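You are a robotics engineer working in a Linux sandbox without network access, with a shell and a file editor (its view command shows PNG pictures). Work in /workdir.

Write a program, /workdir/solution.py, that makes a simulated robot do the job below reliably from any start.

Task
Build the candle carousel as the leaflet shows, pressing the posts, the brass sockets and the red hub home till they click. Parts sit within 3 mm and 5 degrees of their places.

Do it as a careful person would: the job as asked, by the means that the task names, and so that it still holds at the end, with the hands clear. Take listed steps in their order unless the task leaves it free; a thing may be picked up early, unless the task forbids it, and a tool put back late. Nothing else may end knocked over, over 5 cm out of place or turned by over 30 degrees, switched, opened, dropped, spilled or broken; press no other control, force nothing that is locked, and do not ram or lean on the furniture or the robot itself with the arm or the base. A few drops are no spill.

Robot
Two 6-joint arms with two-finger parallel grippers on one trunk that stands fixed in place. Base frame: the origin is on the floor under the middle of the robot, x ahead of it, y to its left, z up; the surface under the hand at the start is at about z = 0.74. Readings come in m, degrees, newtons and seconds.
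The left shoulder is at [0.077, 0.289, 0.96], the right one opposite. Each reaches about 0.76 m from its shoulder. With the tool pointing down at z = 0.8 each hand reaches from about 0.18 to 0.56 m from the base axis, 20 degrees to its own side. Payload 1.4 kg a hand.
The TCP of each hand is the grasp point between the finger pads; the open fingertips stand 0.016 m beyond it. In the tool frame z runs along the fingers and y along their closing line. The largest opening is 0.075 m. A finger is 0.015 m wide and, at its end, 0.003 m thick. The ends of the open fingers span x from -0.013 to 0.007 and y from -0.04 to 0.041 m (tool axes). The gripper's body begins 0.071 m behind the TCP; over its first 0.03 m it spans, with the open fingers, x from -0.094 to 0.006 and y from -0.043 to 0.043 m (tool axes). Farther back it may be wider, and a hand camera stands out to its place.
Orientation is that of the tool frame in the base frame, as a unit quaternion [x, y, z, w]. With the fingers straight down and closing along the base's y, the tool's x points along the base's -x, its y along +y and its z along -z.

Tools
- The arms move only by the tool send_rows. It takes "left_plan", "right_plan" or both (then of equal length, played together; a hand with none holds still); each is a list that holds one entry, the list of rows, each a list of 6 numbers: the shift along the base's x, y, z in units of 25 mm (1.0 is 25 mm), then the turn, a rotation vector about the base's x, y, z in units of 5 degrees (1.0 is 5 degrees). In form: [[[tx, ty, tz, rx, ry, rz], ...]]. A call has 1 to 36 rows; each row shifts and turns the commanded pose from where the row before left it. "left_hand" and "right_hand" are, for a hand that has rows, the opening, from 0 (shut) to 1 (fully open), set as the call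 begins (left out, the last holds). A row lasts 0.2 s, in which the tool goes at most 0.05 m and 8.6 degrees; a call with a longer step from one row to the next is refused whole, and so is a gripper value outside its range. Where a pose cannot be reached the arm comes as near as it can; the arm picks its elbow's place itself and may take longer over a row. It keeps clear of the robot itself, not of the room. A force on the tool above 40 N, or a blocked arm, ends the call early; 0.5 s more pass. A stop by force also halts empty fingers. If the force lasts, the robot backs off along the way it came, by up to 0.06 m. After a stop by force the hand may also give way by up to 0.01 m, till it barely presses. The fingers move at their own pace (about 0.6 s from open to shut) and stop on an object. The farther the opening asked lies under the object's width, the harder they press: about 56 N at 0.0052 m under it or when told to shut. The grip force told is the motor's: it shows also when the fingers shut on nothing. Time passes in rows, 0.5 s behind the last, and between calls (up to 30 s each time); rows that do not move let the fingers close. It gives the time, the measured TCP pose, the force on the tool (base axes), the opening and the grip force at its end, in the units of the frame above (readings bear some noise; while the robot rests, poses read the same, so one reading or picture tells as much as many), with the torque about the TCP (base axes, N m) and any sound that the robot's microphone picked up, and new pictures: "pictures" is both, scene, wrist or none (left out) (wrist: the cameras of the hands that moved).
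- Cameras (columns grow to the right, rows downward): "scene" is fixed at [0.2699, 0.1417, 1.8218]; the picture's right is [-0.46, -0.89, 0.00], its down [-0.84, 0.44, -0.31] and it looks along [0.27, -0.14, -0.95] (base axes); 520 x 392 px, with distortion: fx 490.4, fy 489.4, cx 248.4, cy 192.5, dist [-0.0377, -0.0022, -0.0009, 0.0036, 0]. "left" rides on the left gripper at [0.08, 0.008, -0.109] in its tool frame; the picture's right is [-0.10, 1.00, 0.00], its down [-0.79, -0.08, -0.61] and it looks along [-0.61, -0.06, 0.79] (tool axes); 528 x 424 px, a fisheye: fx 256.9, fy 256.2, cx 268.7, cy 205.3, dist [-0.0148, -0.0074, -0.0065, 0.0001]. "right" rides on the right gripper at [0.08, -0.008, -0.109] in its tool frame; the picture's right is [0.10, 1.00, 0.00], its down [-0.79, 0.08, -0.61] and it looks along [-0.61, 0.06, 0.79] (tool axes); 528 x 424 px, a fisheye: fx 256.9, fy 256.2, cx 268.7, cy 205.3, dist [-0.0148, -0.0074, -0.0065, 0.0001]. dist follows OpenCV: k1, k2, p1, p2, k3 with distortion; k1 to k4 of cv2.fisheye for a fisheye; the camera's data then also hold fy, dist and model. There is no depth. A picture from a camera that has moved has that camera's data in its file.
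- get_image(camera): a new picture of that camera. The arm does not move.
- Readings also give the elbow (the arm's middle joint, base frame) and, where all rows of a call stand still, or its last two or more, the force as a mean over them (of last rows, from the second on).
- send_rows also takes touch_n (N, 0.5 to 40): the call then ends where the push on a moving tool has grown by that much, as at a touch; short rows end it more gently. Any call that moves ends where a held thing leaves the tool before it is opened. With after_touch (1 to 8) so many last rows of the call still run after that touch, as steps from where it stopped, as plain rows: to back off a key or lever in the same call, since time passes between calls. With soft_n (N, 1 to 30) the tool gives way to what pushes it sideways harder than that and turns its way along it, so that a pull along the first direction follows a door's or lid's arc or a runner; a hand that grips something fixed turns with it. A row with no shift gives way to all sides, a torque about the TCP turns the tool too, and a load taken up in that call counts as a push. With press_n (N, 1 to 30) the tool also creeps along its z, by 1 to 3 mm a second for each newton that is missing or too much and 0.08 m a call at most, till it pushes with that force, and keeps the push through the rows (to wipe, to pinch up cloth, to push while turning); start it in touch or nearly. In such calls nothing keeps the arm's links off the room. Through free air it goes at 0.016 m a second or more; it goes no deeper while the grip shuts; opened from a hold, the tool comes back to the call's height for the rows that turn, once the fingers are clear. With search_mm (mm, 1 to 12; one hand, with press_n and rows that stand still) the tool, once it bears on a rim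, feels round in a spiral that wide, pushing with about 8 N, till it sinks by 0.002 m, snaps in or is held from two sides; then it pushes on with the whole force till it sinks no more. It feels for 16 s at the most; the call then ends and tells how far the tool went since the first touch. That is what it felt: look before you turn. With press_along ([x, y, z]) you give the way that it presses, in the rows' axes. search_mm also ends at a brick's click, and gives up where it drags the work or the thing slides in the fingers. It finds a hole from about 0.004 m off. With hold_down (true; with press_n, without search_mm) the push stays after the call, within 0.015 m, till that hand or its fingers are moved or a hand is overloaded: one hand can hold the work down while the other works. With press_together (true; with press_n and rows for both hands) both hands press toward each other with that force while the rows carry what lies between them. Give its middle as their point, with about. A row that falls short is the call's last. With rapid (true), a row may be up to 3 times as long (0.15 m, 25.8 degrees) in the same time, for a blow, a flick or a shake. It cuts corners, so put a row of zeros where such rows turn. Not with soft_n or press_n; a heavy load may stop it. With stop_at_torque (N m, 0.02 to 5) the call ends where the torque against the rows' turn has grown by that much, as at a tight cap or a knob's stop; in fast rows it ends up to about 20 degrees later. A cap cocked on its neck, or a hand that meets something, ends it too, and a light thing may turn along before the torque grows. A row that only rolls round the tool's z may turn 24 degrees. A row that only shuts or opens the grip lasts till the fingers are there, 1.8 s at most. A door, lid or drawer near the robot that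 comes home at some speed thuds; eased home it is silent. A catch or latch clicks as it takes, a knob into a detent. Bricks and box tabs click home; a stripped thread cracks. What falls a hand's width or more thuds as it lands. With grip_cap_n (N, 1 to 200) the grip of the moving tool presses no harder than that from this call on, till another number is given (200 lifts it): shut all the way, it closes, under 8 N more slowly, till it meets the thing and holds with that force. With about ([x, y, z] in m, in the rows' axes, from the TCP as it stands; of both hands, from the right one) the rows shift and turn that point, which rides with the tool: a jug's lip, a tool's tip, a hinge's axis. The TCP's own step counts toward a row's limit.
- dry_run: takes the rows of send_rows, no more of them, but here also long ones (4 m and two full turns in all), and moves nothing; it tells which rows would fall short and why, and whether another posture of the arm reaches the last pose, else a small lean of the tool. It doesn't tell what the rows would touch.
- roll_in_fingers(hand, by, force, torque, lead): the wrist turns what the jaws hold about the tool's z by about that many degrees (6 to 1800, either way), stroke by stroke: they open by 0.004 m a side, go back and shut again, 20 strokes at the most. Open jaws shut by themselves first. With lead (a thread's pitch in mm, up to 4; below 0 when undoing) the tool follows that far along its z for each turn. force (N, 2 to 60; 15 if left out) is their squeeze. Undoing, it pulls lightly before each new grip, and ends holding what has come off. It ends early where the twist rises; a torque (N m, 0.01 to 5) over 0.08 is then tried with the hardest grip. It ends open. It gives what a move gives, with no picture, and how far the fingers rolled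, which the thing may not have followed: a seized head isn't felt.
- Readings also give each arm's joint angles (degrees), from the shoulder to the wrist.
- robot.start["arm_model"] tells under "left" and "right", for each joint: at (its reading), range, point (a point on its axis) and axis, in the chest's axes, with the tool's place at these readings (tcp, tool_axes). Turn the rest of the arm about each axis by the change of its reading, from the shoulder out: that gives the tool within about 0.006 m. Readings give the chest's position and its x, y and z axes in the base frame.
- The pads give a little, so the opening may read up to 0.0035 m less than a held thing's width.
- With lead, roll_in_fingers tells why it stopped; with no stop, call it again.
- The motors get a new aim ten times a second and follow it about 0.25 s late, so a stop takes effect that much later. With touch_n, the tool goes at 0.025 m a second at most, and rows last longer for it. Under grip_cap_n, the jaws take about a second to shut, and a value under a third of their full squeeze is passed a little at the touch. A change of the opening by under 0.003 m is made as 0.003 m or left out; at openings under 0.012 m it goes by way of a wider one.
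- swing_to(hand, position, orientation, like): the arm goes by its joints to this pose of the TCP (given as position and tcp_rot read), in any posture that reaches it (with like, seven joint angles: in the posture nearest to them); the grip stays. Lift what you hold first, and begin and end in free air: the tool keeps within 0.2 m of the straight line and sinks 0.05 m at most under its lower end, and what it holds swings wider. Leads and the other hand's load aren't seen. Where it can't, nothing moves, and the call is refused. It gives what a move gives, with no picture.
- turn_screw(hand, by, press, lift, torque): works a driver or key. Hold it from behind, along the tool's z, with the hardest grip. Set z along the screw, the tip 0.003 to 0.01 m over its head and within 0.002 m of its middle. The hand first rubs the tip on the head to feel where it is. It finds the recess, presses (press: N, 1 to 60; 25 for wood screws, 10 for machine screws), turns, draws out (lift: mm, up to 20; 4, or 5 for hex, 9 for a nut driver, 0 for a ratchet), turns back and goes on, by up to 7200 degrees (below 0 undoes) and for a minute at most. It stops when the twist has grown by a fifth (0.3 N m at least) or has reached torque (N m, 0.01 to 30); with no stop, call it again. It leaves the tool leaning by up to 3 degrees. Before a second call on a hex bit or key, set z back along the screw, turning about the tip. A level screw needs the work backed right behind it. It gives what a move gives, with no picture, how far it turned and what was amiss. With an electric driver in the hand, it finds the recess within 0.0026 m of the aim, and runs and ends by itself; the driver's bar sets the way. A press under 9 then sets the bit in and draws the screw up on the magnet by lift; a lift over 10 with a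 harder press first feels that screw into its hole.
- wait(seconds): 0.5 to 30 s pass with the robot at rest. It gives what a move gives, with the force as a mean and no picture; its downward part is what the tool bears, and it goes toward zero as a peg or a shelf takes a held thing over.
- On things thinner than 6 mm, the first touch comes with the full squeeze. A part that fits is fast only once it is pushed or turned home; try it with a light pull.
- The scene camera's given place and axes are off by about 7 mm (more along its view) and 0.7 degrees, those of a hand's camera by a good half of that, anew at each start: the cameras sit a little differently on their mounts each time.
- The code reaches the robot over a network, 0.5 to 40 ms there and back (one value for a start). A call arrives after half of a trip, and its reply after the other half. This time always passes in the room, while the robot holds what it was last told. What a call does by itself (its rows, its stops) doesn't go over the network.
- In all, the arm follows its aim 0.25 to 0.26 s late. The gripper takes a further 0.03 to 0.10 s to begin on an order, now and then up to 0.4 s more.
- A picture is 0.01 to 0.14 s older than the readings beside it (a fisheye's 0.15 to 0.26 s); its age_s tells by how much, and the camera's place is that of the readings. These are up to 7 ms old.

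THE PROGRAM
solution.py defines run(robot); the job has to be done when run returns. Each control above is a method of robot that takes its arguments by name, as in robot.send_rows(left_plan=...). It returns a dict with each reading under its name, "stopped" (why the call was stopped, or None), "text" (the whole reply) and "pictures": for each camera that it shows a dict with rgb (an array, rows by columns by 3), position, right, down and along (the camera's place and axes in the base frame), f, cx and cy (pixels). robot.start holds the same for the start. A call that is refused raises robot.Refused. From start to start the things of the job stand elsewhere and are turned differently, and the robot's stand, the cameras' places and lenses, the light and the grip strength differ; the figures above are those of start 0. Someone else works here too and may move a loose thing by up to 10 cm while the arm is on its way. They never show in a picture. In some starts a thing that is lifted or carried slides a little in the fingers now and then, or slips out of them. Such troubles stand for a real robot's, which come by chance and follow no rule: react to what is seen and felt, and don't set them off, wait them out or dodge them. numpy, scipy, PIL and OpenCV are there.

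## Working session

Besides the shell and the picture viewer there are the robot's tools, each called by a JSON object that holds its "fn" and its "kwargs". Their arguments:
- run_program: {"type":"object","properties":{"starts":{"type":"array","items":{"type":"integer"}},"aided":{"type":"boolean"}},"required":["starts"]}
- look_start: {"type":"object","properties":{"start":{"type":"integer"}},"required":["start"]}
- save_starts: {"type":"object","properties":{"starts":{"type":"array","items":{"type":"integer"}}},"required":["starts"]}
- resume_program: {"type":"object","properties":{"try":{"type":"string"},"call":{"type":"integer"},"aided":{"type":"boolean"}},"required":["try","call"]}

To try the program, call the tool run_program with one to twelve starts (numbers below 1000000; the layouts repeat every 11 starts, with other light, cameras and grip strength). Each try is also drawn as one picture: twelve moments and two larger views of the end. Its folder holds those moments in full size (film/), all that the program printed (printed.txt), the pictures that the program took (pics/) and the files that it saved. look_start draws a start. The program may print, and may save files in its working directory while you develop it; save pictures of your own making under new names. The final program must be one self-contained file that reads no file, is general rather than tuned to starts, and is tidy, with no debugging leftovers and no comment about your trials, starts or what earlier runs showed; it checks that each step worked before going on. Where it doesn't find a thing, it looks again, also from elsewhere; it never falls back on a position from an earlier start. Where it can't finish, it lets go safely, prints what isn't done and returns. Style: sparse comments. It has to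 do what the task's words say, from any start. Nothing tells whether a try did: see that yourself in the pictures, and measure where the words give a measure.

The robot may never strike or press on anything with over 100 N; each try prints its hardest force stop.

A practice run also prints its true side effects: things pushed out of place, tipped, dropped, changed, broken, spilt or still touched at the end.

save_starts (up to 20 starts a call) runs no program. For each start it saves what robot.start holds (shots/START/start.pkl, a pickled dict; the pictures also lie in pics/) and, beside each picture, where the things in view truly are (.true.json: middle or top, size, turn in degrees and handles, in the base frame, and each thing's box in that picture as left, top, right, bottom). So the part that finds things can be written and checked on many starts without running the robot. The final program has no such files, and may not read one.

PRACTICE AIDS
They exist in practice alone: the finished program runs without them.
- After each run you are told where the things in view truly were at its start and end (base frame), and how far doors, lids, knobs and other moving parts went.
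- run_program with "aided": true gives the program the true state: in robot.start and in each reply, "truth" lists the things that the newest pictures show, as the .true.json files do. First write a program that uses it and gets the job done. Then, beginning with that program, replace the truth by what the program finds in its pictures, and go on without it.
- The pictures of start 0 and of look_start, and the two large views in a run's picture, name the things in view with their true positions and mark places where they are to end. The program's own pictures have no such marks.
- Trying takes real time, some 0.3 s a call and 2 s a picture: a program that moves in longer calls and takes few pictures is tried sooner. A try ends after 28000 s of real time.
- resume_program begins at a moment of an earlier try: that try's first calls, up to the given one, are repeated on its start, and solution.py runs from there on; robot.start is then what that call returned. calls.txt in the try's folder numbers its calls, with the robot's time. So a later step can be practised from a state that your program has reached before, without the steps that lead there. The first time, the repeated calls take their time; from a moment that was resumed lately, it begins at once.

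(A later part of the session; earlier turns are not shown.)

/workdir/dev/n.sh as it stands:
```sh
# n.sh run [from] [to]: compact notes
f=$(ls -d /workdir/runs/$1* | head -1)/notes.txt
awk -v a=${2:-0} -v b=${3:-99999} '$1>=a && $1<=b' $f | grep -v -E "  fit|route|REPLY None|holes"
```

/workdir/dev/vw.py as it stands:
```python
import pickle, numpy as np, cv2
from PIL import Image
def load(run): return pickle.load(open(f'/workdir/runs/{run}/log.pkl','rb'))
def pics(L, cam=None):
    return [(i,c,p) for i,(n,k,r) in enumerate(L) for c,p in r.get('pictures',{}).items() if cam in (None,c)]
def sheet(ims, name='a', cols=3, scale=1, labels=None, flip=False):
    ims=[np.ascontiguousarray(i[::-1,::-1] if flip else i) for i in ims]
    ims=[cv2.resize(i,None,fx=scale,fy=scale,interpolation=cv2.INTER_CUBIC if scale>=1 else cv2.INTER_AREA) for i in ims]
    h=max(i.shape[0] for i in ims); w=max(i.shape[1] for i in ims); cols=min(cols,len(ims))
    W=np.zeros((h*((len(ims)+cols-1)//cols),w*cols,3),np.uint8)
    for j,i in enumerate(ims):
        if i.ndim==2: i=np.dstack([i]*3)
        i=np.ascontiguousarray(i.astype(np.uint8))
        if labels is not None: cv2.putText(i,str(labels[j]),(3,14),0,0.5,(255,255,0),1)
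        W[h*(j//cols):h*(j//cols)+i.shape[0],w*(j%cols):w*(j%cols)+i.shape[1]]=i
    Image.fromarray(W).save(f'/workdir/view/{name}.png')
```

View /workdir/runs/016_start0/film.png

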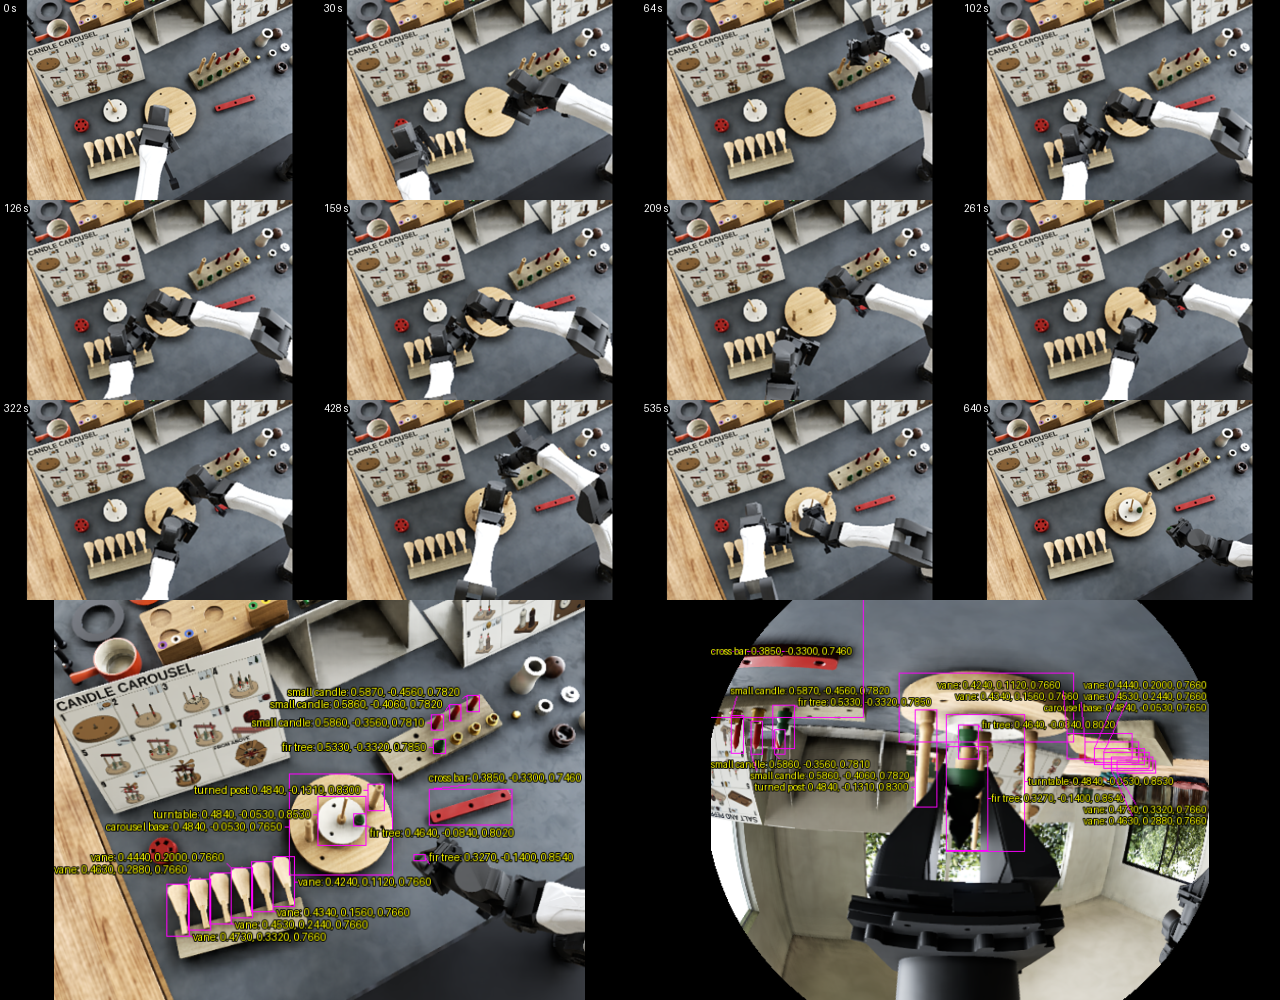

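```bash
cd /workdir/dev; python3 - <<'E'
from lib import *
L=pickle.load(open('/workdir/runs/016_start0/log.pkl','rb'))
n,k,r=L[-1]; print(r.get('text','')[:900], len(k.get('right_plan',[[]])[0])); print(np.array(k['right_plan'][0])[::4])
from collections import Counter
print(Counter((n,len((k.get('right_plan') or k.get('left_plan') or [[]])[0])//5*5) for n,k,r in L))
m=L[0][2]['arm_model']['right']; print(m['range'])
E
ls -la --time-style=full-iso ../runs/016_start0/pics | sed -n '4,8p;$p'; ls -la --time-style=full-iso ../runs/016_start0 ../runs/009_start0 ../runs/009_start13 | awk '{print $7,$9}' | grep -E "log.pkl|film.png|solution|calls"; head -5 ../runs/016_start0/calls.txt | cut -c1-200; tail -3 ../runs/016_start0/notes.txt
```

```text
clock: 640.0
left_position: [0.2318, 0.425, 0.981]
left_tcp_rot: [-0.239, 0.97, -0.008, 0.04]
left_contact_force: [2.6, 1.1, 0.6]
left_moment: [-0.02, -0.04, -0.09]
left_width: 0.023
left_grasp_force: 0.1
left_joint angles: [-36.4, -7.1, 0.0, 110.5, 72.7, 87.4, -8.6]
left_elbow: [0.0499, 0.292, 1.222]
right_position: [0.3271, -0.1422, 0.839]
right_tcp_rot: [-0.105, 0.89, 0.075, 0.438]
right_contact_force: [4.2, 2.1, -3.0]
right_moment: [0.07, -0.08, 0.08]
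right_width: 0.0224
right_grasp_force: 55.7
right_joint angles: [37.1, -4.3, 0.0, 161.4, -28.1, 106.2, 15.8]
right_elbow: [0.0601, -0.3, 1.2231]
right hand out of reach, approached as far as the arm can: row 14 (row 14: the arm would meet the robot's body; short by 0.005 m and 0.0 degrees)
right joints allow a turn about the tool's z of: [0.0, -140.0]
chest position: [0.0001, 0.0001, 0.9601]
chest axes: [[1.0, 0.0, 0.0], [0.0, 1.0, 0.0] 16
[[-0.83  0.47 -0.42  0.    0.46 -0.06]
 [-0.64  0.59  0.19 -0.03  0.01  0.27]
 [-0.78  0.36  0.09 -0.03 -0.01  0.29]
 [-0.56  0.09 -0.02 -0.02 -0.03  0.22]]
Counter({('send_rows', 0): 277, ('get_image', 0): 120, ('send_rows', 5): 40, ('send_rows', 10): 12, ('send_rows', 35): 10, ('send_rows', 15): 9, ('send_rows', 25): 5, ('send_rows', 20): 4, ('start', 0): 1, ('send_rows', 30): 1})
[[-148.0, 173.0], [-88.0, 118.0], [0.0, 0.0], [2.0, 175.0], [-88.0, 88.0], [2.0, 178.0], [-118.0, 118.0]]
-rw-r--r-- 1 agent agent    278 1970-01-01 00:00:00.000000000 +0000 000_left.json
-rw-r--r-- 1 agent agent 389446 1970-01-01 00:00:00.000000000 +0000 000_left.png
-rw-r--r-- 1 agent agent    276 1970-01-01 00:00:00.000000000 +0000 000_right.json
-rw-r--r-- 1 agent agent 280141 1970-01-01 00:00:00.000000000 +0000 000_right.png
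-rw-r--r-- 1 agent agent    278 1970-01-01 00:00:00.000000000 +0000 000_scene.json
-rw-r--r-- 1 agent agent 275493 1970-01-01 00:00:00.000000000 +0000 522_right.png
00:00:00.000000000 calls.txt
00:00:00.000000000 film.png
03:28:46.033332895 log.pkl
03:24:52.930180942 solution.py
00:00:00.000000000 calls.txt
00:00:00.000000000 film.png
03:28:44.473332895 log.pkl
03:24:53.172683016 solution.py
00:00:00.000000000 calls.txt
00:00:00.000000000 film.png
04:39:09.181332895 log.pkl
04:29:20.264604196 solution.py
1 5.4 s send_rows
2 9.6 s send_rows
3 9.6 s get_image
4 17.3 s send_rows
5 17.3 s get_image
477 in hand [0.07 0.07 0.04 0.33 0.82 -0.01] 0.595
477 aim [1.8]
477 route 3 0 33
```

```bash
cd /workdir/dev; sh n.sh 016 20 240 | cut -c1-120 | grep -E "peck|hover|stuck|entered|push|down"; sh n.sh 016 275 360 | grep -E "peck|hover|stuck|entered|push|down"
```

```text
62 hover [0.5 -0.8 -3.4 -0.7 0.1 -0.0]
76 hover [-0.2 0.6 -2.0 -0.5 0.1 -0.1]
90 hover [-0.2 -0.1 -2.2 -0.7 -0.1 -0.2]
91 peck [0.2 0.4 1.7 -0.5 -0.4 -0.1]
92 peck [-0.0 0.2 4.5 -0.4 -0.5 -0.1]
94 entered [0.0 0.2 4.8 -0.2 -0.8 -0.1] [-0.21 -1.34 1.33 -0.23 -0.35 -0.16]
95 down [0.15 -0.21 -1.17 -0.18 -0.57 -0.09]
96 push 10 [490.7 22.7 844.6] False
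97 push 16 [491.0 22.3 843.6] True
134 hover [0.3 0.6 -6.0 0.0 0.1 -0.1]
143 hover [0.5 -0.0 -2.3 -0.1 -0.1 -0.2]
144 peck [-0.4 -0.3 -2.7 -0.2 0.0 -0.2]
145 peck [-0.3 -0.2 -2.0 -0.1 -0.0 -0.2]
146 peck [-0.6 -0.3 -2.1 -0.2 0.0 -0.2]
147 peck [0.06 0.04 -0.87 -0.14 -0.03 -0.21]
148 peck [-1.43 -0.48 -1.21 -0.23 0.22 -0.20]
150 stuck [-1.4 -0.8 -1.5 -0.3 0.3 -0.2]
156 hover [-1.0 -0.1 -6.1 -0.2 0.3 -0.1]
162 hover [0.0 -0.2 -2.3 -0.1 -0.2 -0.2]
163 peck [-0.5 -0.4 -2.4 -0.1 -0.1 -0.2]
164 peck [-0.4 -0.3 -2.0 -0.1 -0.1 -0.2]
165 peck [1.47 0.53 0.73 -0.01 -0.30 -0.18]
166 peck [0.55 0.19 1.12 -0.04 -0.23 -0.17]
167 peck [-1.7 -0.6 0.2 -0.2 0.2 -0.2]
169 stuck [-1.6 -0.8 0.0 -0.2 0.2 -0.2]
177 hover [0.0 0.1 -5.5 -0.2 0.2 -0.1]
181 hover [-0.3 1.2 -3.0 0.0 0.1 0.0]
182 peck [0.31 1.47 -1.48 0.11 -0.06 0.03]
183 peck [0.31 1.49 -0.47 0.13 -0.10 0.04]
184 peck [0.03 1.13 1.27 0.10 -0.17 0.01]
185 peck [-0.00 1.12 1.46 0.11 -0.17 0.01]
186 peck [-0.2 1.0 2.0 0.1 -0.1 -0.0]
187 peck [-0.3 0.9 2.0 0.1 -0.1 -0.0]
188 peck [-0.2 0.9 2.1 0.1 -0.1 -0.0]
190 stuck [-0.3 0.4 1.7 0.0 -0.1 -0.1]
199 hover [-0.4 -1.9 -5.2 -0.4 -0.2 -0.3]
213 hover [-0.15 -0.70 -1.46 -0.32 -0.17 -0.22]
214 peck [-0.87 -0.48 1.23 -0.29 -0.22 -0.17]
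215 peck [-0.6 -0.4 1.7 -0.3 -0.3 -0.2]
216 peck [-0.6 -0.4 1.7 -0.3 -0.3 -0.2]
217 peck [-0.6 -0.3 1.7 -0.3 -0.3 -0.2]
218 peck [-0.5 -0.3 1.8 -0.3 -0.3 -0.2]
220 stuck [-0.5 -0.4 1.8 -0.2 -0.3 -0.2]
227 hover [1.1 -0.3 -5.2 -0.2 -0.2 -0.1]
232 hover [0.7 0.5 -2.6 -0.1 -0.1 0.0]
233 peck [0.4 -0.0 -1.6 -0.1 -0.1 -0.0]
234 peck [0.08 -0.10 -0.70 -0.14 -0.15 -0.03]
235 peck [0.85 0.21 1.14 -0.07 -0.34 -0.03]
236 peck [0.2 -0.0 3.8 -0.0 -0.4 -0.0]
238 entered [0.1 -0.1 3.6 -0.0 -0.3 -0.1] [-1.6 -0.5 0.3 -0.3 0.8 0.1]
239 down [-0.88 0.90 -1.09 0.06 0.07 0.08]
240 push 10 [491.5 -131.3 842.8] False
283 hover [-0.7 0.3 -4.4 -0.6 0.0 -0.1]
297 hover [0.15 0.01 -1.26 -0.66 0.04 -0.05]
298 peck [0.63 -0.27 0.47 -0.77 -0.08 -0.04]
299 peck [0.57 -0.05 1.36 -0.79 -0.11 -0.03]
300 peck [0.11 0.57 1.47 -0.71 -0.02 -0.01]
301 peck [-0.13 0.87 1.46 -0.67 0.02 0.00]
302 peck [-0.0 0.9 1.5 -0.7 0.0 0.0]
304 stuck [-0.73 0.48 1.42 -0.73 0.02 -0.05]
308 hover [-0.6 -0.1 -4.8 -0.3 0.2 0.0]
322 hover [-0.8 -0.5 -1.9 -0.5 0.2 -0.1]
336 hover [2.3 -3.3 1.3 -0.9 -0.2 -0.2]
350 hover [-1.7 0.2 -3.3 -0.3 0.6 -0.2]
351 peck [-1.1 0.6 -2.8 -0.3 0.4 -0.0]
352 peck [-0.70 0.41 -1.14 -0.36 0.29 -0.03]
353 peck [-0.41 0.23 -0.06 -0.42 0.22 -0.02]
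354 peck [0.02 -0.01 1.42 -0.52 0.09 -0.01]
355 peck [0.3 -0.2 2.7 -0.6 -0.0 -0.0]
357 entered [0.2 -0.2 2.8 -0.6 -0.0 -0.1] [0.50 -0.26 0.74 0.05 -0.26 0.05]
358 down [0.28 -0.37 -0.33 -0.14 0.07 -0.06]
```

```bash
cd /workdir/dev; export OMP_NUM_THREADS=1; python3 v2.py 016 142,143,149,150,161,162,168,169,180,181,189,190 30
```

```text
(no output)
```

View /workdir/view/a.png

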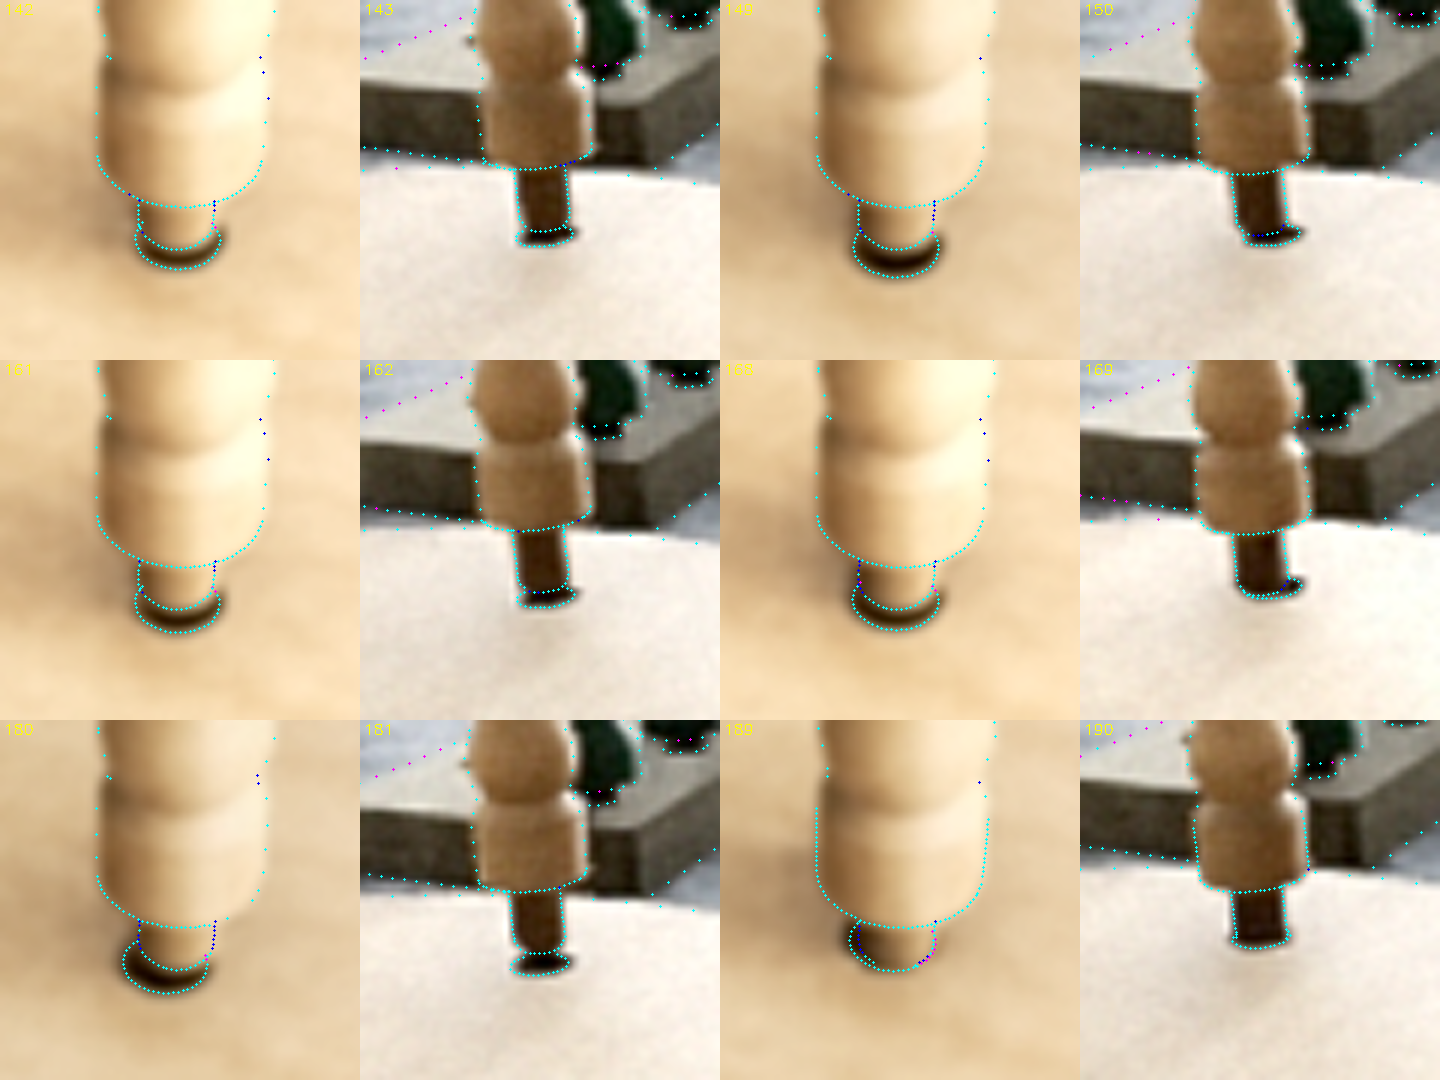

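```bash
cd /workdir/dev; python3 - <<'E'
from lib import *
L=pickle.load(open('/workdir/runs/016_start0/log.pkl','rb'))
t=[l.split()[1] for l in open('/workdir/runs/016_start0/calls.txt')]
out=[]
for i in range(365,446):
    n,k,r=L[i]; s='L' if 'left_plan' in k else 'R'
    out.append(f"{i}:{'pic' if n=='get_image' else s+str(len((k.get('right_plan') or k.get('left_plan'))[0]))}={float(t[i-1])-float(t[i-2]):.1f}")
print(' '.join(out))
E
cat t8.py
```

```text
365:pic=0.3 366:R36=8.1 367:R6=1.7 368:L8=3.0 369:L36=7.8 370:R1=1.1 371:R1=0.9 372:R24=5.4 373:R7=2.0 374:pic=0.0 375:R5=1.9 376:pic=0.0 377:R3=1.6 378:R3=1.1 379:R5=1.6 380:pic=0.0 381:R3=1.6 382:R1=0.7 383:R1=0.9 384:R8=2.2 385:pic=0.0 386:R7=2.8 387:R10=2.5 388:R11=2.7 389:pic=0.1 390:R3=1.4 391:L36=8.5 392:L10=2.5 393:pic=0.0 394:pic=0.4 395:R4=1.7 396:R3=1.1 397:pic=0.0 398:pic=0.5 399:R3=1.5 400:R3=1.1 401:R3=1.1 402:R3=1.2 403:R3=1.1 404:R3=1.1 405:R3=1.2 406:R3=1.1 407:R3=1.1 408:R3=1.2 409:R3=1.1 410:R3=1.2 411:pic=0.0 412:pic=0.4 413:R3=1.5 414:R3=1.1 415:R3=1.1 416:R3=1.2 417:R3=1.1 418:R3=1.1 419:R3=1.2 420:R3=1.1 421:R3=1.2 422:R3=1.1 423:R3=1.1 424:R3=1.2 425:pic=0.0 426:pic=0.5 427:R3=1.5 428:R3=1.2 429:pic=0.0 430:pic=0.6 431:R3=1.5 432:R3=1.1 433:R3=1.3 434:pic=0.0 435:pic=0.5 436:R5=1.8 437:pic=0.0 438:pic=0.6 439:R1=1.0 440:R1=1.0 441:R7=1.9 442:pic=0.0 443:pic=0.3 444:L36=8.0 445:L10=2.6
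from lib import *
def nudges(run,side):
    L=load(run); s=L[0][2]; w=World(); H=Hand(w,side,s); ch=H.chain
    q=H.q; C=ch.forward(q)[0]; qc=q; out=[]
    for i,(n,k,r) in enumerate(L):
        if n=='send_rows' and side+'_plan' in k:
            cs=[]
            for row in k[side+'_plan'][0]:
                row=np.array(row); p=C[:3,3]+row[:3]*0.025
                C=pose(turn=row[3:]*5*DEG)@C; C[:3,3]=p; qc=ch.solve(C,qc)[0]; cs.append(qc)
            q1=H.joints(r)
            out.append((i,len(cs),q,np.array(cs),q1)); q=q1
            if r['stopped']: C=ch.forward(q)[0]; qc=q
    return out
if __name__=='__main__':
  for i,n,q,cs,q1 in nudges(sys.argv[1],sys.argv[2]):
    if int(sys.argv[3])<=i<=int(sys.argv[4]):
        if n==3: print(i,' | '.join('%5.2f %5.2f'%(a,b) if abs(a)>0.5 else '      %5.2f'%b for a,b in zip((cs[0]-cs[2])[1:]/DEG,(q1-q)[1:]/DEG)),'  rest',(cs[2]-q1)/DEG)
        else: print(i,'move',(q1-q)/DEG,'end',(cs[-1]-q1)/DEG)
```

```bash
cd /workdir/dev; python3 t8.py 016 right 395 434; python3 t8.py 016 right 134 170;  python3 t8.py 016 left 305 352
```

```text
Traceback (most recent call last):
  File "/workdir/dev/t8.py", line 16, in <module>
    for i,n,q,cs,q1 in nudges(sys.argv[1],sys.argv[2]):
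                       ~~~~~~^^^^^^^^^^^^^^^^^^^^^^^^^
  File "/workdir/dev/t8.py", line 3, in nudges
    L=load(run); s=L[0][2]; w=World(); H=Hand(w,side,s); ch=H.chain
  File "/workdir/dev/vw.py", line 3, in load
    def load(run): return pickle.load(open(f'/workdir/runs/{run}/log.pkl','rb'))
                                      ~~~~^^^^^^^^^^^^^^^^^^^^^^^^^^^^^^^^^^^^^
FileNotFoundError: [Errno 2] No such file or directory: '/workdir/runs/016/log.pkl'
Traceback (most recent call last):
  File "/workdir/dev/t8.py", line 16, in <module>
    for i,n,q,cs,q1 in nudges(sys.argv[1],sys.argv[2]):
                       ~~~~~~^^^^^^^^^^^^^^^^^^^^^^^^^
  File "/workdir/dev/t8.py", line 3, in nudges
    L=load(run); s=L[0][2]; w=World(); H=Hand(w,side,s); ch=H.chain
  File "/workdir/dev/vw.py", line 3, in load
    def load(run): return pickle.load(open(f'/workdir/runs/{run}/log.pkl','rb'))
                                      ~~~~^^^^^^^^^^^^^^^^^^^^^^^^^^^^^^^^^^^^^
FileNotFoundError: [Errno 2] No such file or directory: '/workdir/runs/016/log.pkl'
Traceback (most recent call last):
  File "/workdir/dev/t8.py", line 16, in <module>
    for i,n,q,cs,q1 in nudges(sys.argv[1],sys.argv[2]):
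                       ~~~~~~^^^^^^^^^^^^^^^^^^^^^^^^^
  File "/workdir/dev/t8.py", line 3, in nudges
    L=load(run); s=L[0][2]; w=World(); H=Hand(w,side,s); ch=H.chain
  File "/workdir/dev/vw.py", line 3, in load
    def load(run): return pickle.load(open(f'/workdir/runs/{run}/log.pkl','rb'))
                                      ~~~~^^^^^^^^^^^^^^^^^^^^^^^^^^^^^^^^^^^^^
FileNotFoundError: [Errno 2] No such file or directory: '/workdir/runs/016/log.pkl'
```

```bash
cd /workdir/dev; sed -i "s#^def load(run): .*#import glob\ndef load(run): return pickle.load(open(sorted(glob.glob(f'/workdir/runs/{run}*'))[0]+'/log.pkl','rb'))#" vw.py; python3 t8.py 016 right 395 434; python3 t8.py 016 right 134 170;  python3 t8.py 016 left 305 352
```

```text
395 move [-0.98  1.23 -1.85  2.76 -2.22  0.91] end [-0.47  1.56 -1.29  1.16 -1.14  0.66]
396  1.71  0.06 | -1.54 -0.06 |       -0.09 | -1.83 -0.49 |       -0.10   rest [-0.1   0.14 -0.32 -0.1   0.09  0.09]
399  2.13  0.11 |       -0.03 | -1.93 -0.02 |  1.95  0.39 |        0.00   rest [-0.16  0.34 -0.33 -0.34 -0.21 -0.02]
400  2.23  0.36 |        0.02 | -2.03 -0.08 | -1.62 -0.18 |       -0.01   rest [-0.13  0.01 -0.38 -0.24 -0.09 -0.01]
401 -2.58  0.00 | -1.48 -0.23 | -1.97 -0.02 | -1.45 -0.01 |        0.00   rest [-0.17  0.09 -0.15 -0.24 -0.14 -0.02]
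402        0.01 |  1.57 -0.00 |       -0.00 | -1.60 -0.09 |       -0.00   rest [-0.13  0.13 -0.25 -0.18 -0.05 -0.01]
403        0.02 |  1.83  0.03 |        0.04 |       -0.00 |       -0.01   rest [-0.12  0.11 -0.29 -0.23 -0.04 -0.01]
404 -2.76 -0.03 |  1.93  0.07 |       -0.04 | -1.66 -0.09 |        0.00   rest [-0.17  0.11 -0.32 -0.15 -0.07 -0.02]
405 -2.67 -0.00 |  1.85  0.05 |        0.04 | -1.53 -0.12 |       -0.00   rest [-0.13  0.1  -0.35 -0.22  0.02 -0.01]
406 -2.69  0.01 |  1.71 -0.01 |       -0.01 |        0.00 |        0.00   rest [-0.13  0.08 -0.32 -0.17 -0.04 -0.01]
407 -2.76 -0.01 |  1.91  0.00 |        0.00 | -1.45 -0.10 |       -0.00   rest [-0.15  0.08 -0.32 -0.19 -0.   -0.01]
408 -2.74  0.01 |  2.05  0.17 |       -0.02 |       -0.00 |        0.00   rest [-0.15  0.07 -0.49 -0.17 -0.04 -0.02]
409 -2.78 -0.05 | -1.31 -0.17 | -2.10 -0.07 |        0.00 |       -0.00   rest [-0.18  0.1  -0.23 -0.19 -0.04 -0.01]
410 -2.64 -0.00 |  2.02  0.02 |        0.02 |        0.01 |       -0.00   rest [-0.15  0.1  -0.3  -0.2  -0.05 -0.01]
413       -0.09 | -1.01  2.17 |  1.76 -4.02 | -1.30  2.61 |       -0.80   rest [ 0.35 -1.34  0.49 -1.23  1.09 -0.88]
414 -2.99  0.03 |  2.18  0.41 |  2.51  0.10 | -1.75 -0.09 |       -0.00   rest [-0.03 -0.05 -0.7   0.02 -0.14 -0.04]
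415 -3.04 -0.01 | -1.45 -0.40 |        0.00 | -1.72 -0.00 |       -0.00   rest [-0.08 -0.05 -0.16 -0.04 -0.14 -0.04]
416 -3.01 -0.03 |  1.86 -0.00 |  2.45  0.50 | -2.01 -0.10 |       -0.00   rest [-0.18  0.   -0.32 -0.44 -0.07 -0.04]
417 -2.84 -0.01 | -1.10  0.03 | -2.03 -0.08 | -1.91 -0.10 |       -0.00   rest [-0.18  0.05 -0.51 -0.03  0.   -0.04]
418 -2.83 -0.01 | -1.33 -0.00 | -1.92  0.00 |       -0.02 |        0.00   rest [-0.12  0.05 -0.48 -0.07  0.   -0.05]
419 -2.80  0.09 | -1.51 -0.51 | -2.08  0.08 |       -0.00 |        0.00   rest [-0.11 -0.04  0.02 -0.15 -0.01 -0.05]
420 -2.94 -0.06 |  2.30  0.06 |  2.22  0.09 | -1.97 -0.29 |       -0.00   rest [-0.15  0.06 -0.28  0.02  0.15 -0.04]
421 -2.87 -0.01 |  2.35  0.41 |  2.15  0.01 |  1.77  0.10 |       -0.00   rest [-0.17  0.05 -0.69  0.05  0.06 -0.04]
422 -2.92 -0.14 | -1.20  0.03 | -2.38 -0.27 |        0.01 |       -0.00   rest [-0.18  0.14 -0.52  0.16 -0.02 -0.04]
423 -2.78 -0.01 |       -0.01 |       -0.01 |       -0.01 |        0.00   rest [-0.09  0.07 -0.39 -0.02 -0.01 -0.04]
424 -2.75 -0.16 |       -0.04 |       -0.03 |       -0.01 |        0.01   rest [-0.17  0.23 -0.36  0.   -0.   -0.05]
427  1.88  0.03 |       -0.05 |        0.02 |        0.00 |       -0.00   rest [-0.15  0.2  -0.35 -0.05 -0.02 -0.04]
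428  1.86  0.18 |  1.94  0.01 |        0.01 |        0.02 |       -0.00   rest [-0.22  0.01 -0.36 -0.04 -0.04 -0.04]
431  2.00  0.34 |       -0.04 | -2.31 -0.23 |       -0.04 |        0.01   rest [-0.14 -0.04 -0.36  0.07  0.02 -0.05]
432  2.00  0.26 |       -0.02 | -2.26 -0.01 |        0.02 |       -0.00   rest [-0.13  0.03 -0.38 -0.13 -0.03 -0.04]
433  2.10  0.30 | -1.39 -0.10 | -2.30 -0.20 |       -0.01 |        0.00   rest [-0.21  0.05 -0.38  0.05 -0.   -0.04]
135  2.16  0.13 | -2.17 -0.09 | -1.90 -0.08 | -1.75 -0.00 |        0.00   rest [-0.2   0.09  0.04 -0.56 -0.26  0.13]
136  2.29  0.06 |        0.01 | -1.93  0.02 | -2.10 -0.39 |       -0.00   rest [ 0.02  0.09 -0.03 -0.57  0.1   0.13]
137  2.49  0.40 |        0.00 | -2.30 -0.30 |  2.24  0.41 |       -0.00   rest [-0.16 -0.3  -0.02 -0.27 -0.3   0.13]
138 -2.70  0.01 |  1.11 -0.03 |       -0.03 | -2.06 -0.33 |        0.01   rest [-0.17 -0.23  0.04 -0.35 -0.05  0.12]
139 -2.79 -0.00 |  1.42  0.00 |        0.00 |       -0.08 |       -0.00   rest [-0.06 -0.24  0.05 -0.38 -0.01  0.13]
140 -2.78 -0.08 |  1.58  0.12 |       -0.09 |  2.03  0.18 |        0.00   rest [-0.15 -0.16 -0.07 -0.28 -0.11  0.13]
141        0.02 |       -0.04 |  2.88  0.16 |        0.00 |        0.00   rest [-0.1  -0.21  0.02 -0.45 -0.09  0.13]
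144  2.32  0.01 | -2.05 -0.04 | -2.19 -0.15 |        0.01 |       -0.00   rest [-0.06 -0.   -0.01 -0.4  -0.11  0.13]
145  2.20  0.09 |  1.37 -0.02 | -1.90 -0.01 |       -0.02 |        0.00   rest [-0.15 -0.14  0.02 -0.43 -0.07  0.13]
146  2.24 -0.02 |        0.07 | -1.88 -0.14 |        0.02 |       -0.01   rest [-0.06 -0.01 -0.09 -0.29 -0.11  0.14]
147  2.17  0.03 |  1.43  0.22 | -1.83 -0.17 |       -0.01 |        0.00   rest [-0.13 -0.09 -0.2  -0.25 -0.08  0.13]
148  2.26  0.02 |       -0.01 | -2.05 -0.28 |       -0.01 |        0.00   rest [-0.02 -0.04 -0.01 -0.21 -0.09  0.13]
151       -0.08 |       -0.01 | -0.54  0.68 |        0.21 |        0.10   rest [ 0.04 -1.73 -1.55  1.52  1.02  0.19]
152 -3.20 -1.29 | -2.41 -0.26 |  2.87  0.73 | -1.97 -0.22 |        0.01   rest [-0.16  0.79  0.11 -0.98 -0.1   0.13]
153  2.66  0.42 | -1.90 -0.01 | -2.40 -0.41 | -1.57 -0.18 |       -0.01   rest [-0.14  0.   -0.04 -0.31  0.04  0.14]
154  2.58  0.41 |  1.37 -0.06 | -1.90 -0.08 |  2.07  0.28 |       -0.10   rest [-0.05 -0.23  0.07 -0.37 -0.17  0.23]
157  2.54  0.70 |  1.57  0.01 | -2.03 -0.09 |        0.01 |       -0.00   rest [-0.07 -0.53  0.01 -0.41 -0.1   0.13]
158 -2.51 -0.01 | -2.08 -0.45 |        0.06 | -1.75 -0.11 |        0.00   rest [-0.12 -0.32  0.39 -0.44 -0.17  0.13]
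159 -2.57 -0.03 |  1.95  0.12 |  2.53  0.12 | -1.59 -0.08 |       -0.01   rest [-0.05 -0.22  0.02 -0.37 -0.09  0.14]
160 -2.57 -0.01 |  1.79  0.00 |  2.25  0.11 |        0.01 |       -0.00   rest [-0.07 -0.22  0.05 -0.44 -0.1   0.13]
163  2.14  0.00 |        0.03 | -2.09 -0.18 |       -0.00 |       -0.00   rest [-0.1  -0.02 -0.05 -0.33 -0.09  0.13]
164  2.06  0.06 |  1.86 -0.01 | -1.86  0.01 |        0.00 |        0.10   rest [-0.19 -0.11  0.02 -0.44 -0.09  0.03]
165  2.07  0.02 |  1.82  0.59 | -1.95 -0.45 |        0.08 |        0.01   rest [-0.16 -0.06 -0.58 -0.01 -0.17  0.12]
166  2.29  0.16 | -1.86 -0.13 | -2.26 -0.11 |        0.01 |       -0.10   rest [-0.08 -0.1   0.02 -0.49 -0.1   0.23]
167  2.21 -0.03 | -1.65 -0.01 | -2.13 -0.40 |       -0.01 |        0.00   rest [-0.13  0.04 -0.04 -0.13 -0.08  0.13]
170       -0.07 |       -0.32 | -0.58  1.07 |        0.50 |        0.20   rest [ 0.05 -2.03 -1.15  1.21  0.82  1.16]
305 move [-0.42 -0.16  0.46 -0.12 -0.59  0.1 ] end [-0.37 -2.27  1.18 -0.83 -0.94  0.16]
306 -3.37 -0.81 | -1.95 -0.05 |  2.28  0.24 |        0.19 |       -0.10   rest [-0.04  0.19 -0.19 -0.78  0.01  0.2 ]
309  2.36  0.04 |  1.18 -0.02 | -1.96 -0.04 | -1.84 -0.10 |        0.00   rest [-0.04  0.12 -0.12 -0.93  0.11  0.1 ]
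310  2.50  0.20 |  1.38 -0.02 | -1.99 -0.01 |       -0.00 |        0.00   rest [-0.03 -0.06 -0.13 -0.91  0.21  0.09]
311        0.02 |  1.54 -0.00 | -2.08 -0.01 |  1.37  0.31 |       -0.00   rest [ 0.11 -0.04 -0.14 -0.89  0.14  0.09]
312       -0.00 |  1.62  0.00 | -2.08 -0.10 |       -0.00 |        0.00   rest [ 0.07 -0.01 -0.17 -0.77  0.21  0.09]
313        0.00 |  1.83 -0.00 |       -0.00 |        0.00 |       -0.00   rest [ 0.09 -0.02 -0.14 -0.83  0.2   0.09]
314       -0.01 |  2.02  0.18 |       -0.01 |        0.00 |       -0.00   rest [ 0.08 -0.   -0.32 -0.82  0.2   0.09]
315 -2.55 -0.00 |       -0.01 | -2.08 -0.01 |       -0.00 |        0.00   rest [ 0.07 -0.05 -0.19 -0.88  0.21  0.09]
316 -2.61 -0.02 |        0.00 | -2.18  0.01 |       -0.01 |        0.00   rest [ 0.04 -0.04 -0.2  -0.89  0.22  0.09]
317       -0.02 |        0.04 | -2.44 -0.25 |        0.01 |       -0.00   rest [ 0.11  0.   -0.24 -0.65  0.19  0.09]
318 -2.76  0.01 |  1.86 -0.01 |  2.01  0.29 |        0.01 |       -0.00   rest [ 0.09 -0.08 -0.13 -1.03  0.2   0.09]
319        0.04 | -1.95 -0.05 | -2.27 -0.26 |       -0.00 |        0.00   rest [ 0.06 -0.05 -0.2  -0.65  0.21  0.09]
320 -2.82  0.01 |  2.08  0.05 |  1.84  0.04 |       -0.01 |        0.00   rest [ 0.05 -0.1  -0.18 -0.77  0.21  0.09]
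323 -2.81  0.01 |  2.12 -0.01 |       -0.01 | -2.03 -0.30 |       -0.00   rest [ 0.08 -0.1  -0.12 -0.82  0.23  0.09]
324 -2.83 -0.02 |  2.35  0.01 |        0.01 |        0.01 |       -0.00   rest [ 0.1  -0.08 -0.13 -0.84  0.2   0.1 ]
325 -2.79  0.02 |  2.50  0.08 |       -0.02 |        0.01 |       -0.00   rest [ 0.1  -0.1  -0.21 -0.81  0.2   0.1 ]
326 -2.79 -0.02 |        0.00 |        0.01 |        0.09 |        0.00   rest [ 0.04 -0.07 -0.2  -0.84  0.12  0.09]
327 -2.73 -0.01 |        0.00 |        0.01 |  0.98 -0.00 |        0.00   rest [ 0.06 -0.06 -0.2  -0.84  0.28  0.09]
328 -2.69 -0.01 |       -0.00 |        0.00 |  1.25  0.22 |       -0.00   rest [ 0.04 -0.05 -0.19 -0.83  0.07  0.1 ]
329 -2.65  0.01 |       -0.01 |       -0.01 |       -0.02 |        0.01   rest [ 0.1  -0.06 -0.19 -0.82  0.23  0.08]
330 -2.65 -0.06 |        0.03 |        0.05 |        0.01 |       -0.00   rest [ 0.2   0.   -0.23 -0.88  0.2   0.09]
331        0.02 |       -0.00 | -2.10 -0.01 |        0.01 |       -0.00   rest [ 0.12 -0.03 -0.19 -0.9   0.19  0.09]
332 -2.64 -0.02 |        0.03 |       -0.01 |  0.96 -0.02 |        0.00   rest [ 0.02 -0.04 -0.22 -0.82  0.26  0.08]
333       -0.01 |        0.01 | -2.25 -0.29 |  1.21 -0.00 |        0.00   rest [ 0.07 -0.01 -0.21 -0.62  0.27  0.09]
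334 -2.78 -0.03 |  2.50  0.46 |  2.01  0.37 |  1.42  0.11 |       -0.00   rest [ 0.1  -0.04 -0.58 -1.08  0.17  0.09]
337 move [ 0.08  0.02 -0.81 -0.62 -0.59 -0.  ] end [-0.   -0.13  0.38 -0.48  0.47  0.1 ]
338 -2.77 -0.03 |  2.57  1.01 |  2.12  0.22 |  1.84  0.49 |        0.00   rest [ 0.05 -0.04 -0.91 -0.7   0.08  0.09]
339 move [-0.03 -0.22 -0.45 -0.15  0.01 -0.  ] end [ 0.11  0.03  0.06 -0.83  0.2   0.09]
340  2.12  0.04 |  1.88  0.42 |  1.86  0.11 |       -0.02 |        0.00   rest [ 0.12 -0.01 -0.54 -0.85  0.22  0.08]
341 -2.59  0.01 | -1.70 -0.54 | -2.00 -0.05 |        0.00 |       -0.00   rest [-0.01 -0.07  0.2  -0.93  0.2   0.09]
342  2.10  0.01 |  1.64 -0.01 |  1.87  0.19 |  1.26  0.11 |       -0.00   rest [ 0.02  0.02 -0.09 -0.91  0.15  0.09]
343  2.26 -0.01 |  1.75  0.61 |        0.01 |       -0.01 |        0.00   rest [ 0.06  0.04 -0.75 -0.84  0.21  0.08]
344 -2.63  0.01 | -1.55 -0.03 | -2.27 -0.23 |        0.00 |       -0.00   rest [ 0.08 -0.07 -0.39 -0.84  0.2   0.09]
345 -2.73 -0.02 | -1.67  0.03 | -2.02 -0.07 |       -0.02 |        0.01   rest [ 0.1  -0.07 -0.37 -0.86  0.23  0.08]
346 -2.72 -0.02 | -1.94  0.01 | -2.00 -0.29 |  1.23  0.03 |       -0.01   rest [ 0.08 -0.07 -0.33 -0.62  0.24  0.09]
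347 -2.84  0.01 | -1.93 -0.01 |  1.71 -0.01 |  1.19 -0.02 |        0.00   rest [ 0.12 -0.12 -0.22 -0.72  0.26  0.08]
348 -2.87  0.00 | -1.95 -0.45 |  1.98  0.34 |  1.43  0.11 |       -0.00   rest [ 0.1  -0.12  0.22 -1.07  0.16  0.09]
351  2.42  0.08 |  1.44 -0.05 |  1.66  0.06 | -1.85 -0.31 |        0.00   rest [ 0.23 -0.04 -0.06 -0.84  0.25  0.09]
352  2.44  0.18 |  1.48 -0.01 |       -0.00 |        0.09 |        0.00   rest [ 0.05 -0.14 -0.08 -0.83  0.11  0.09]
```

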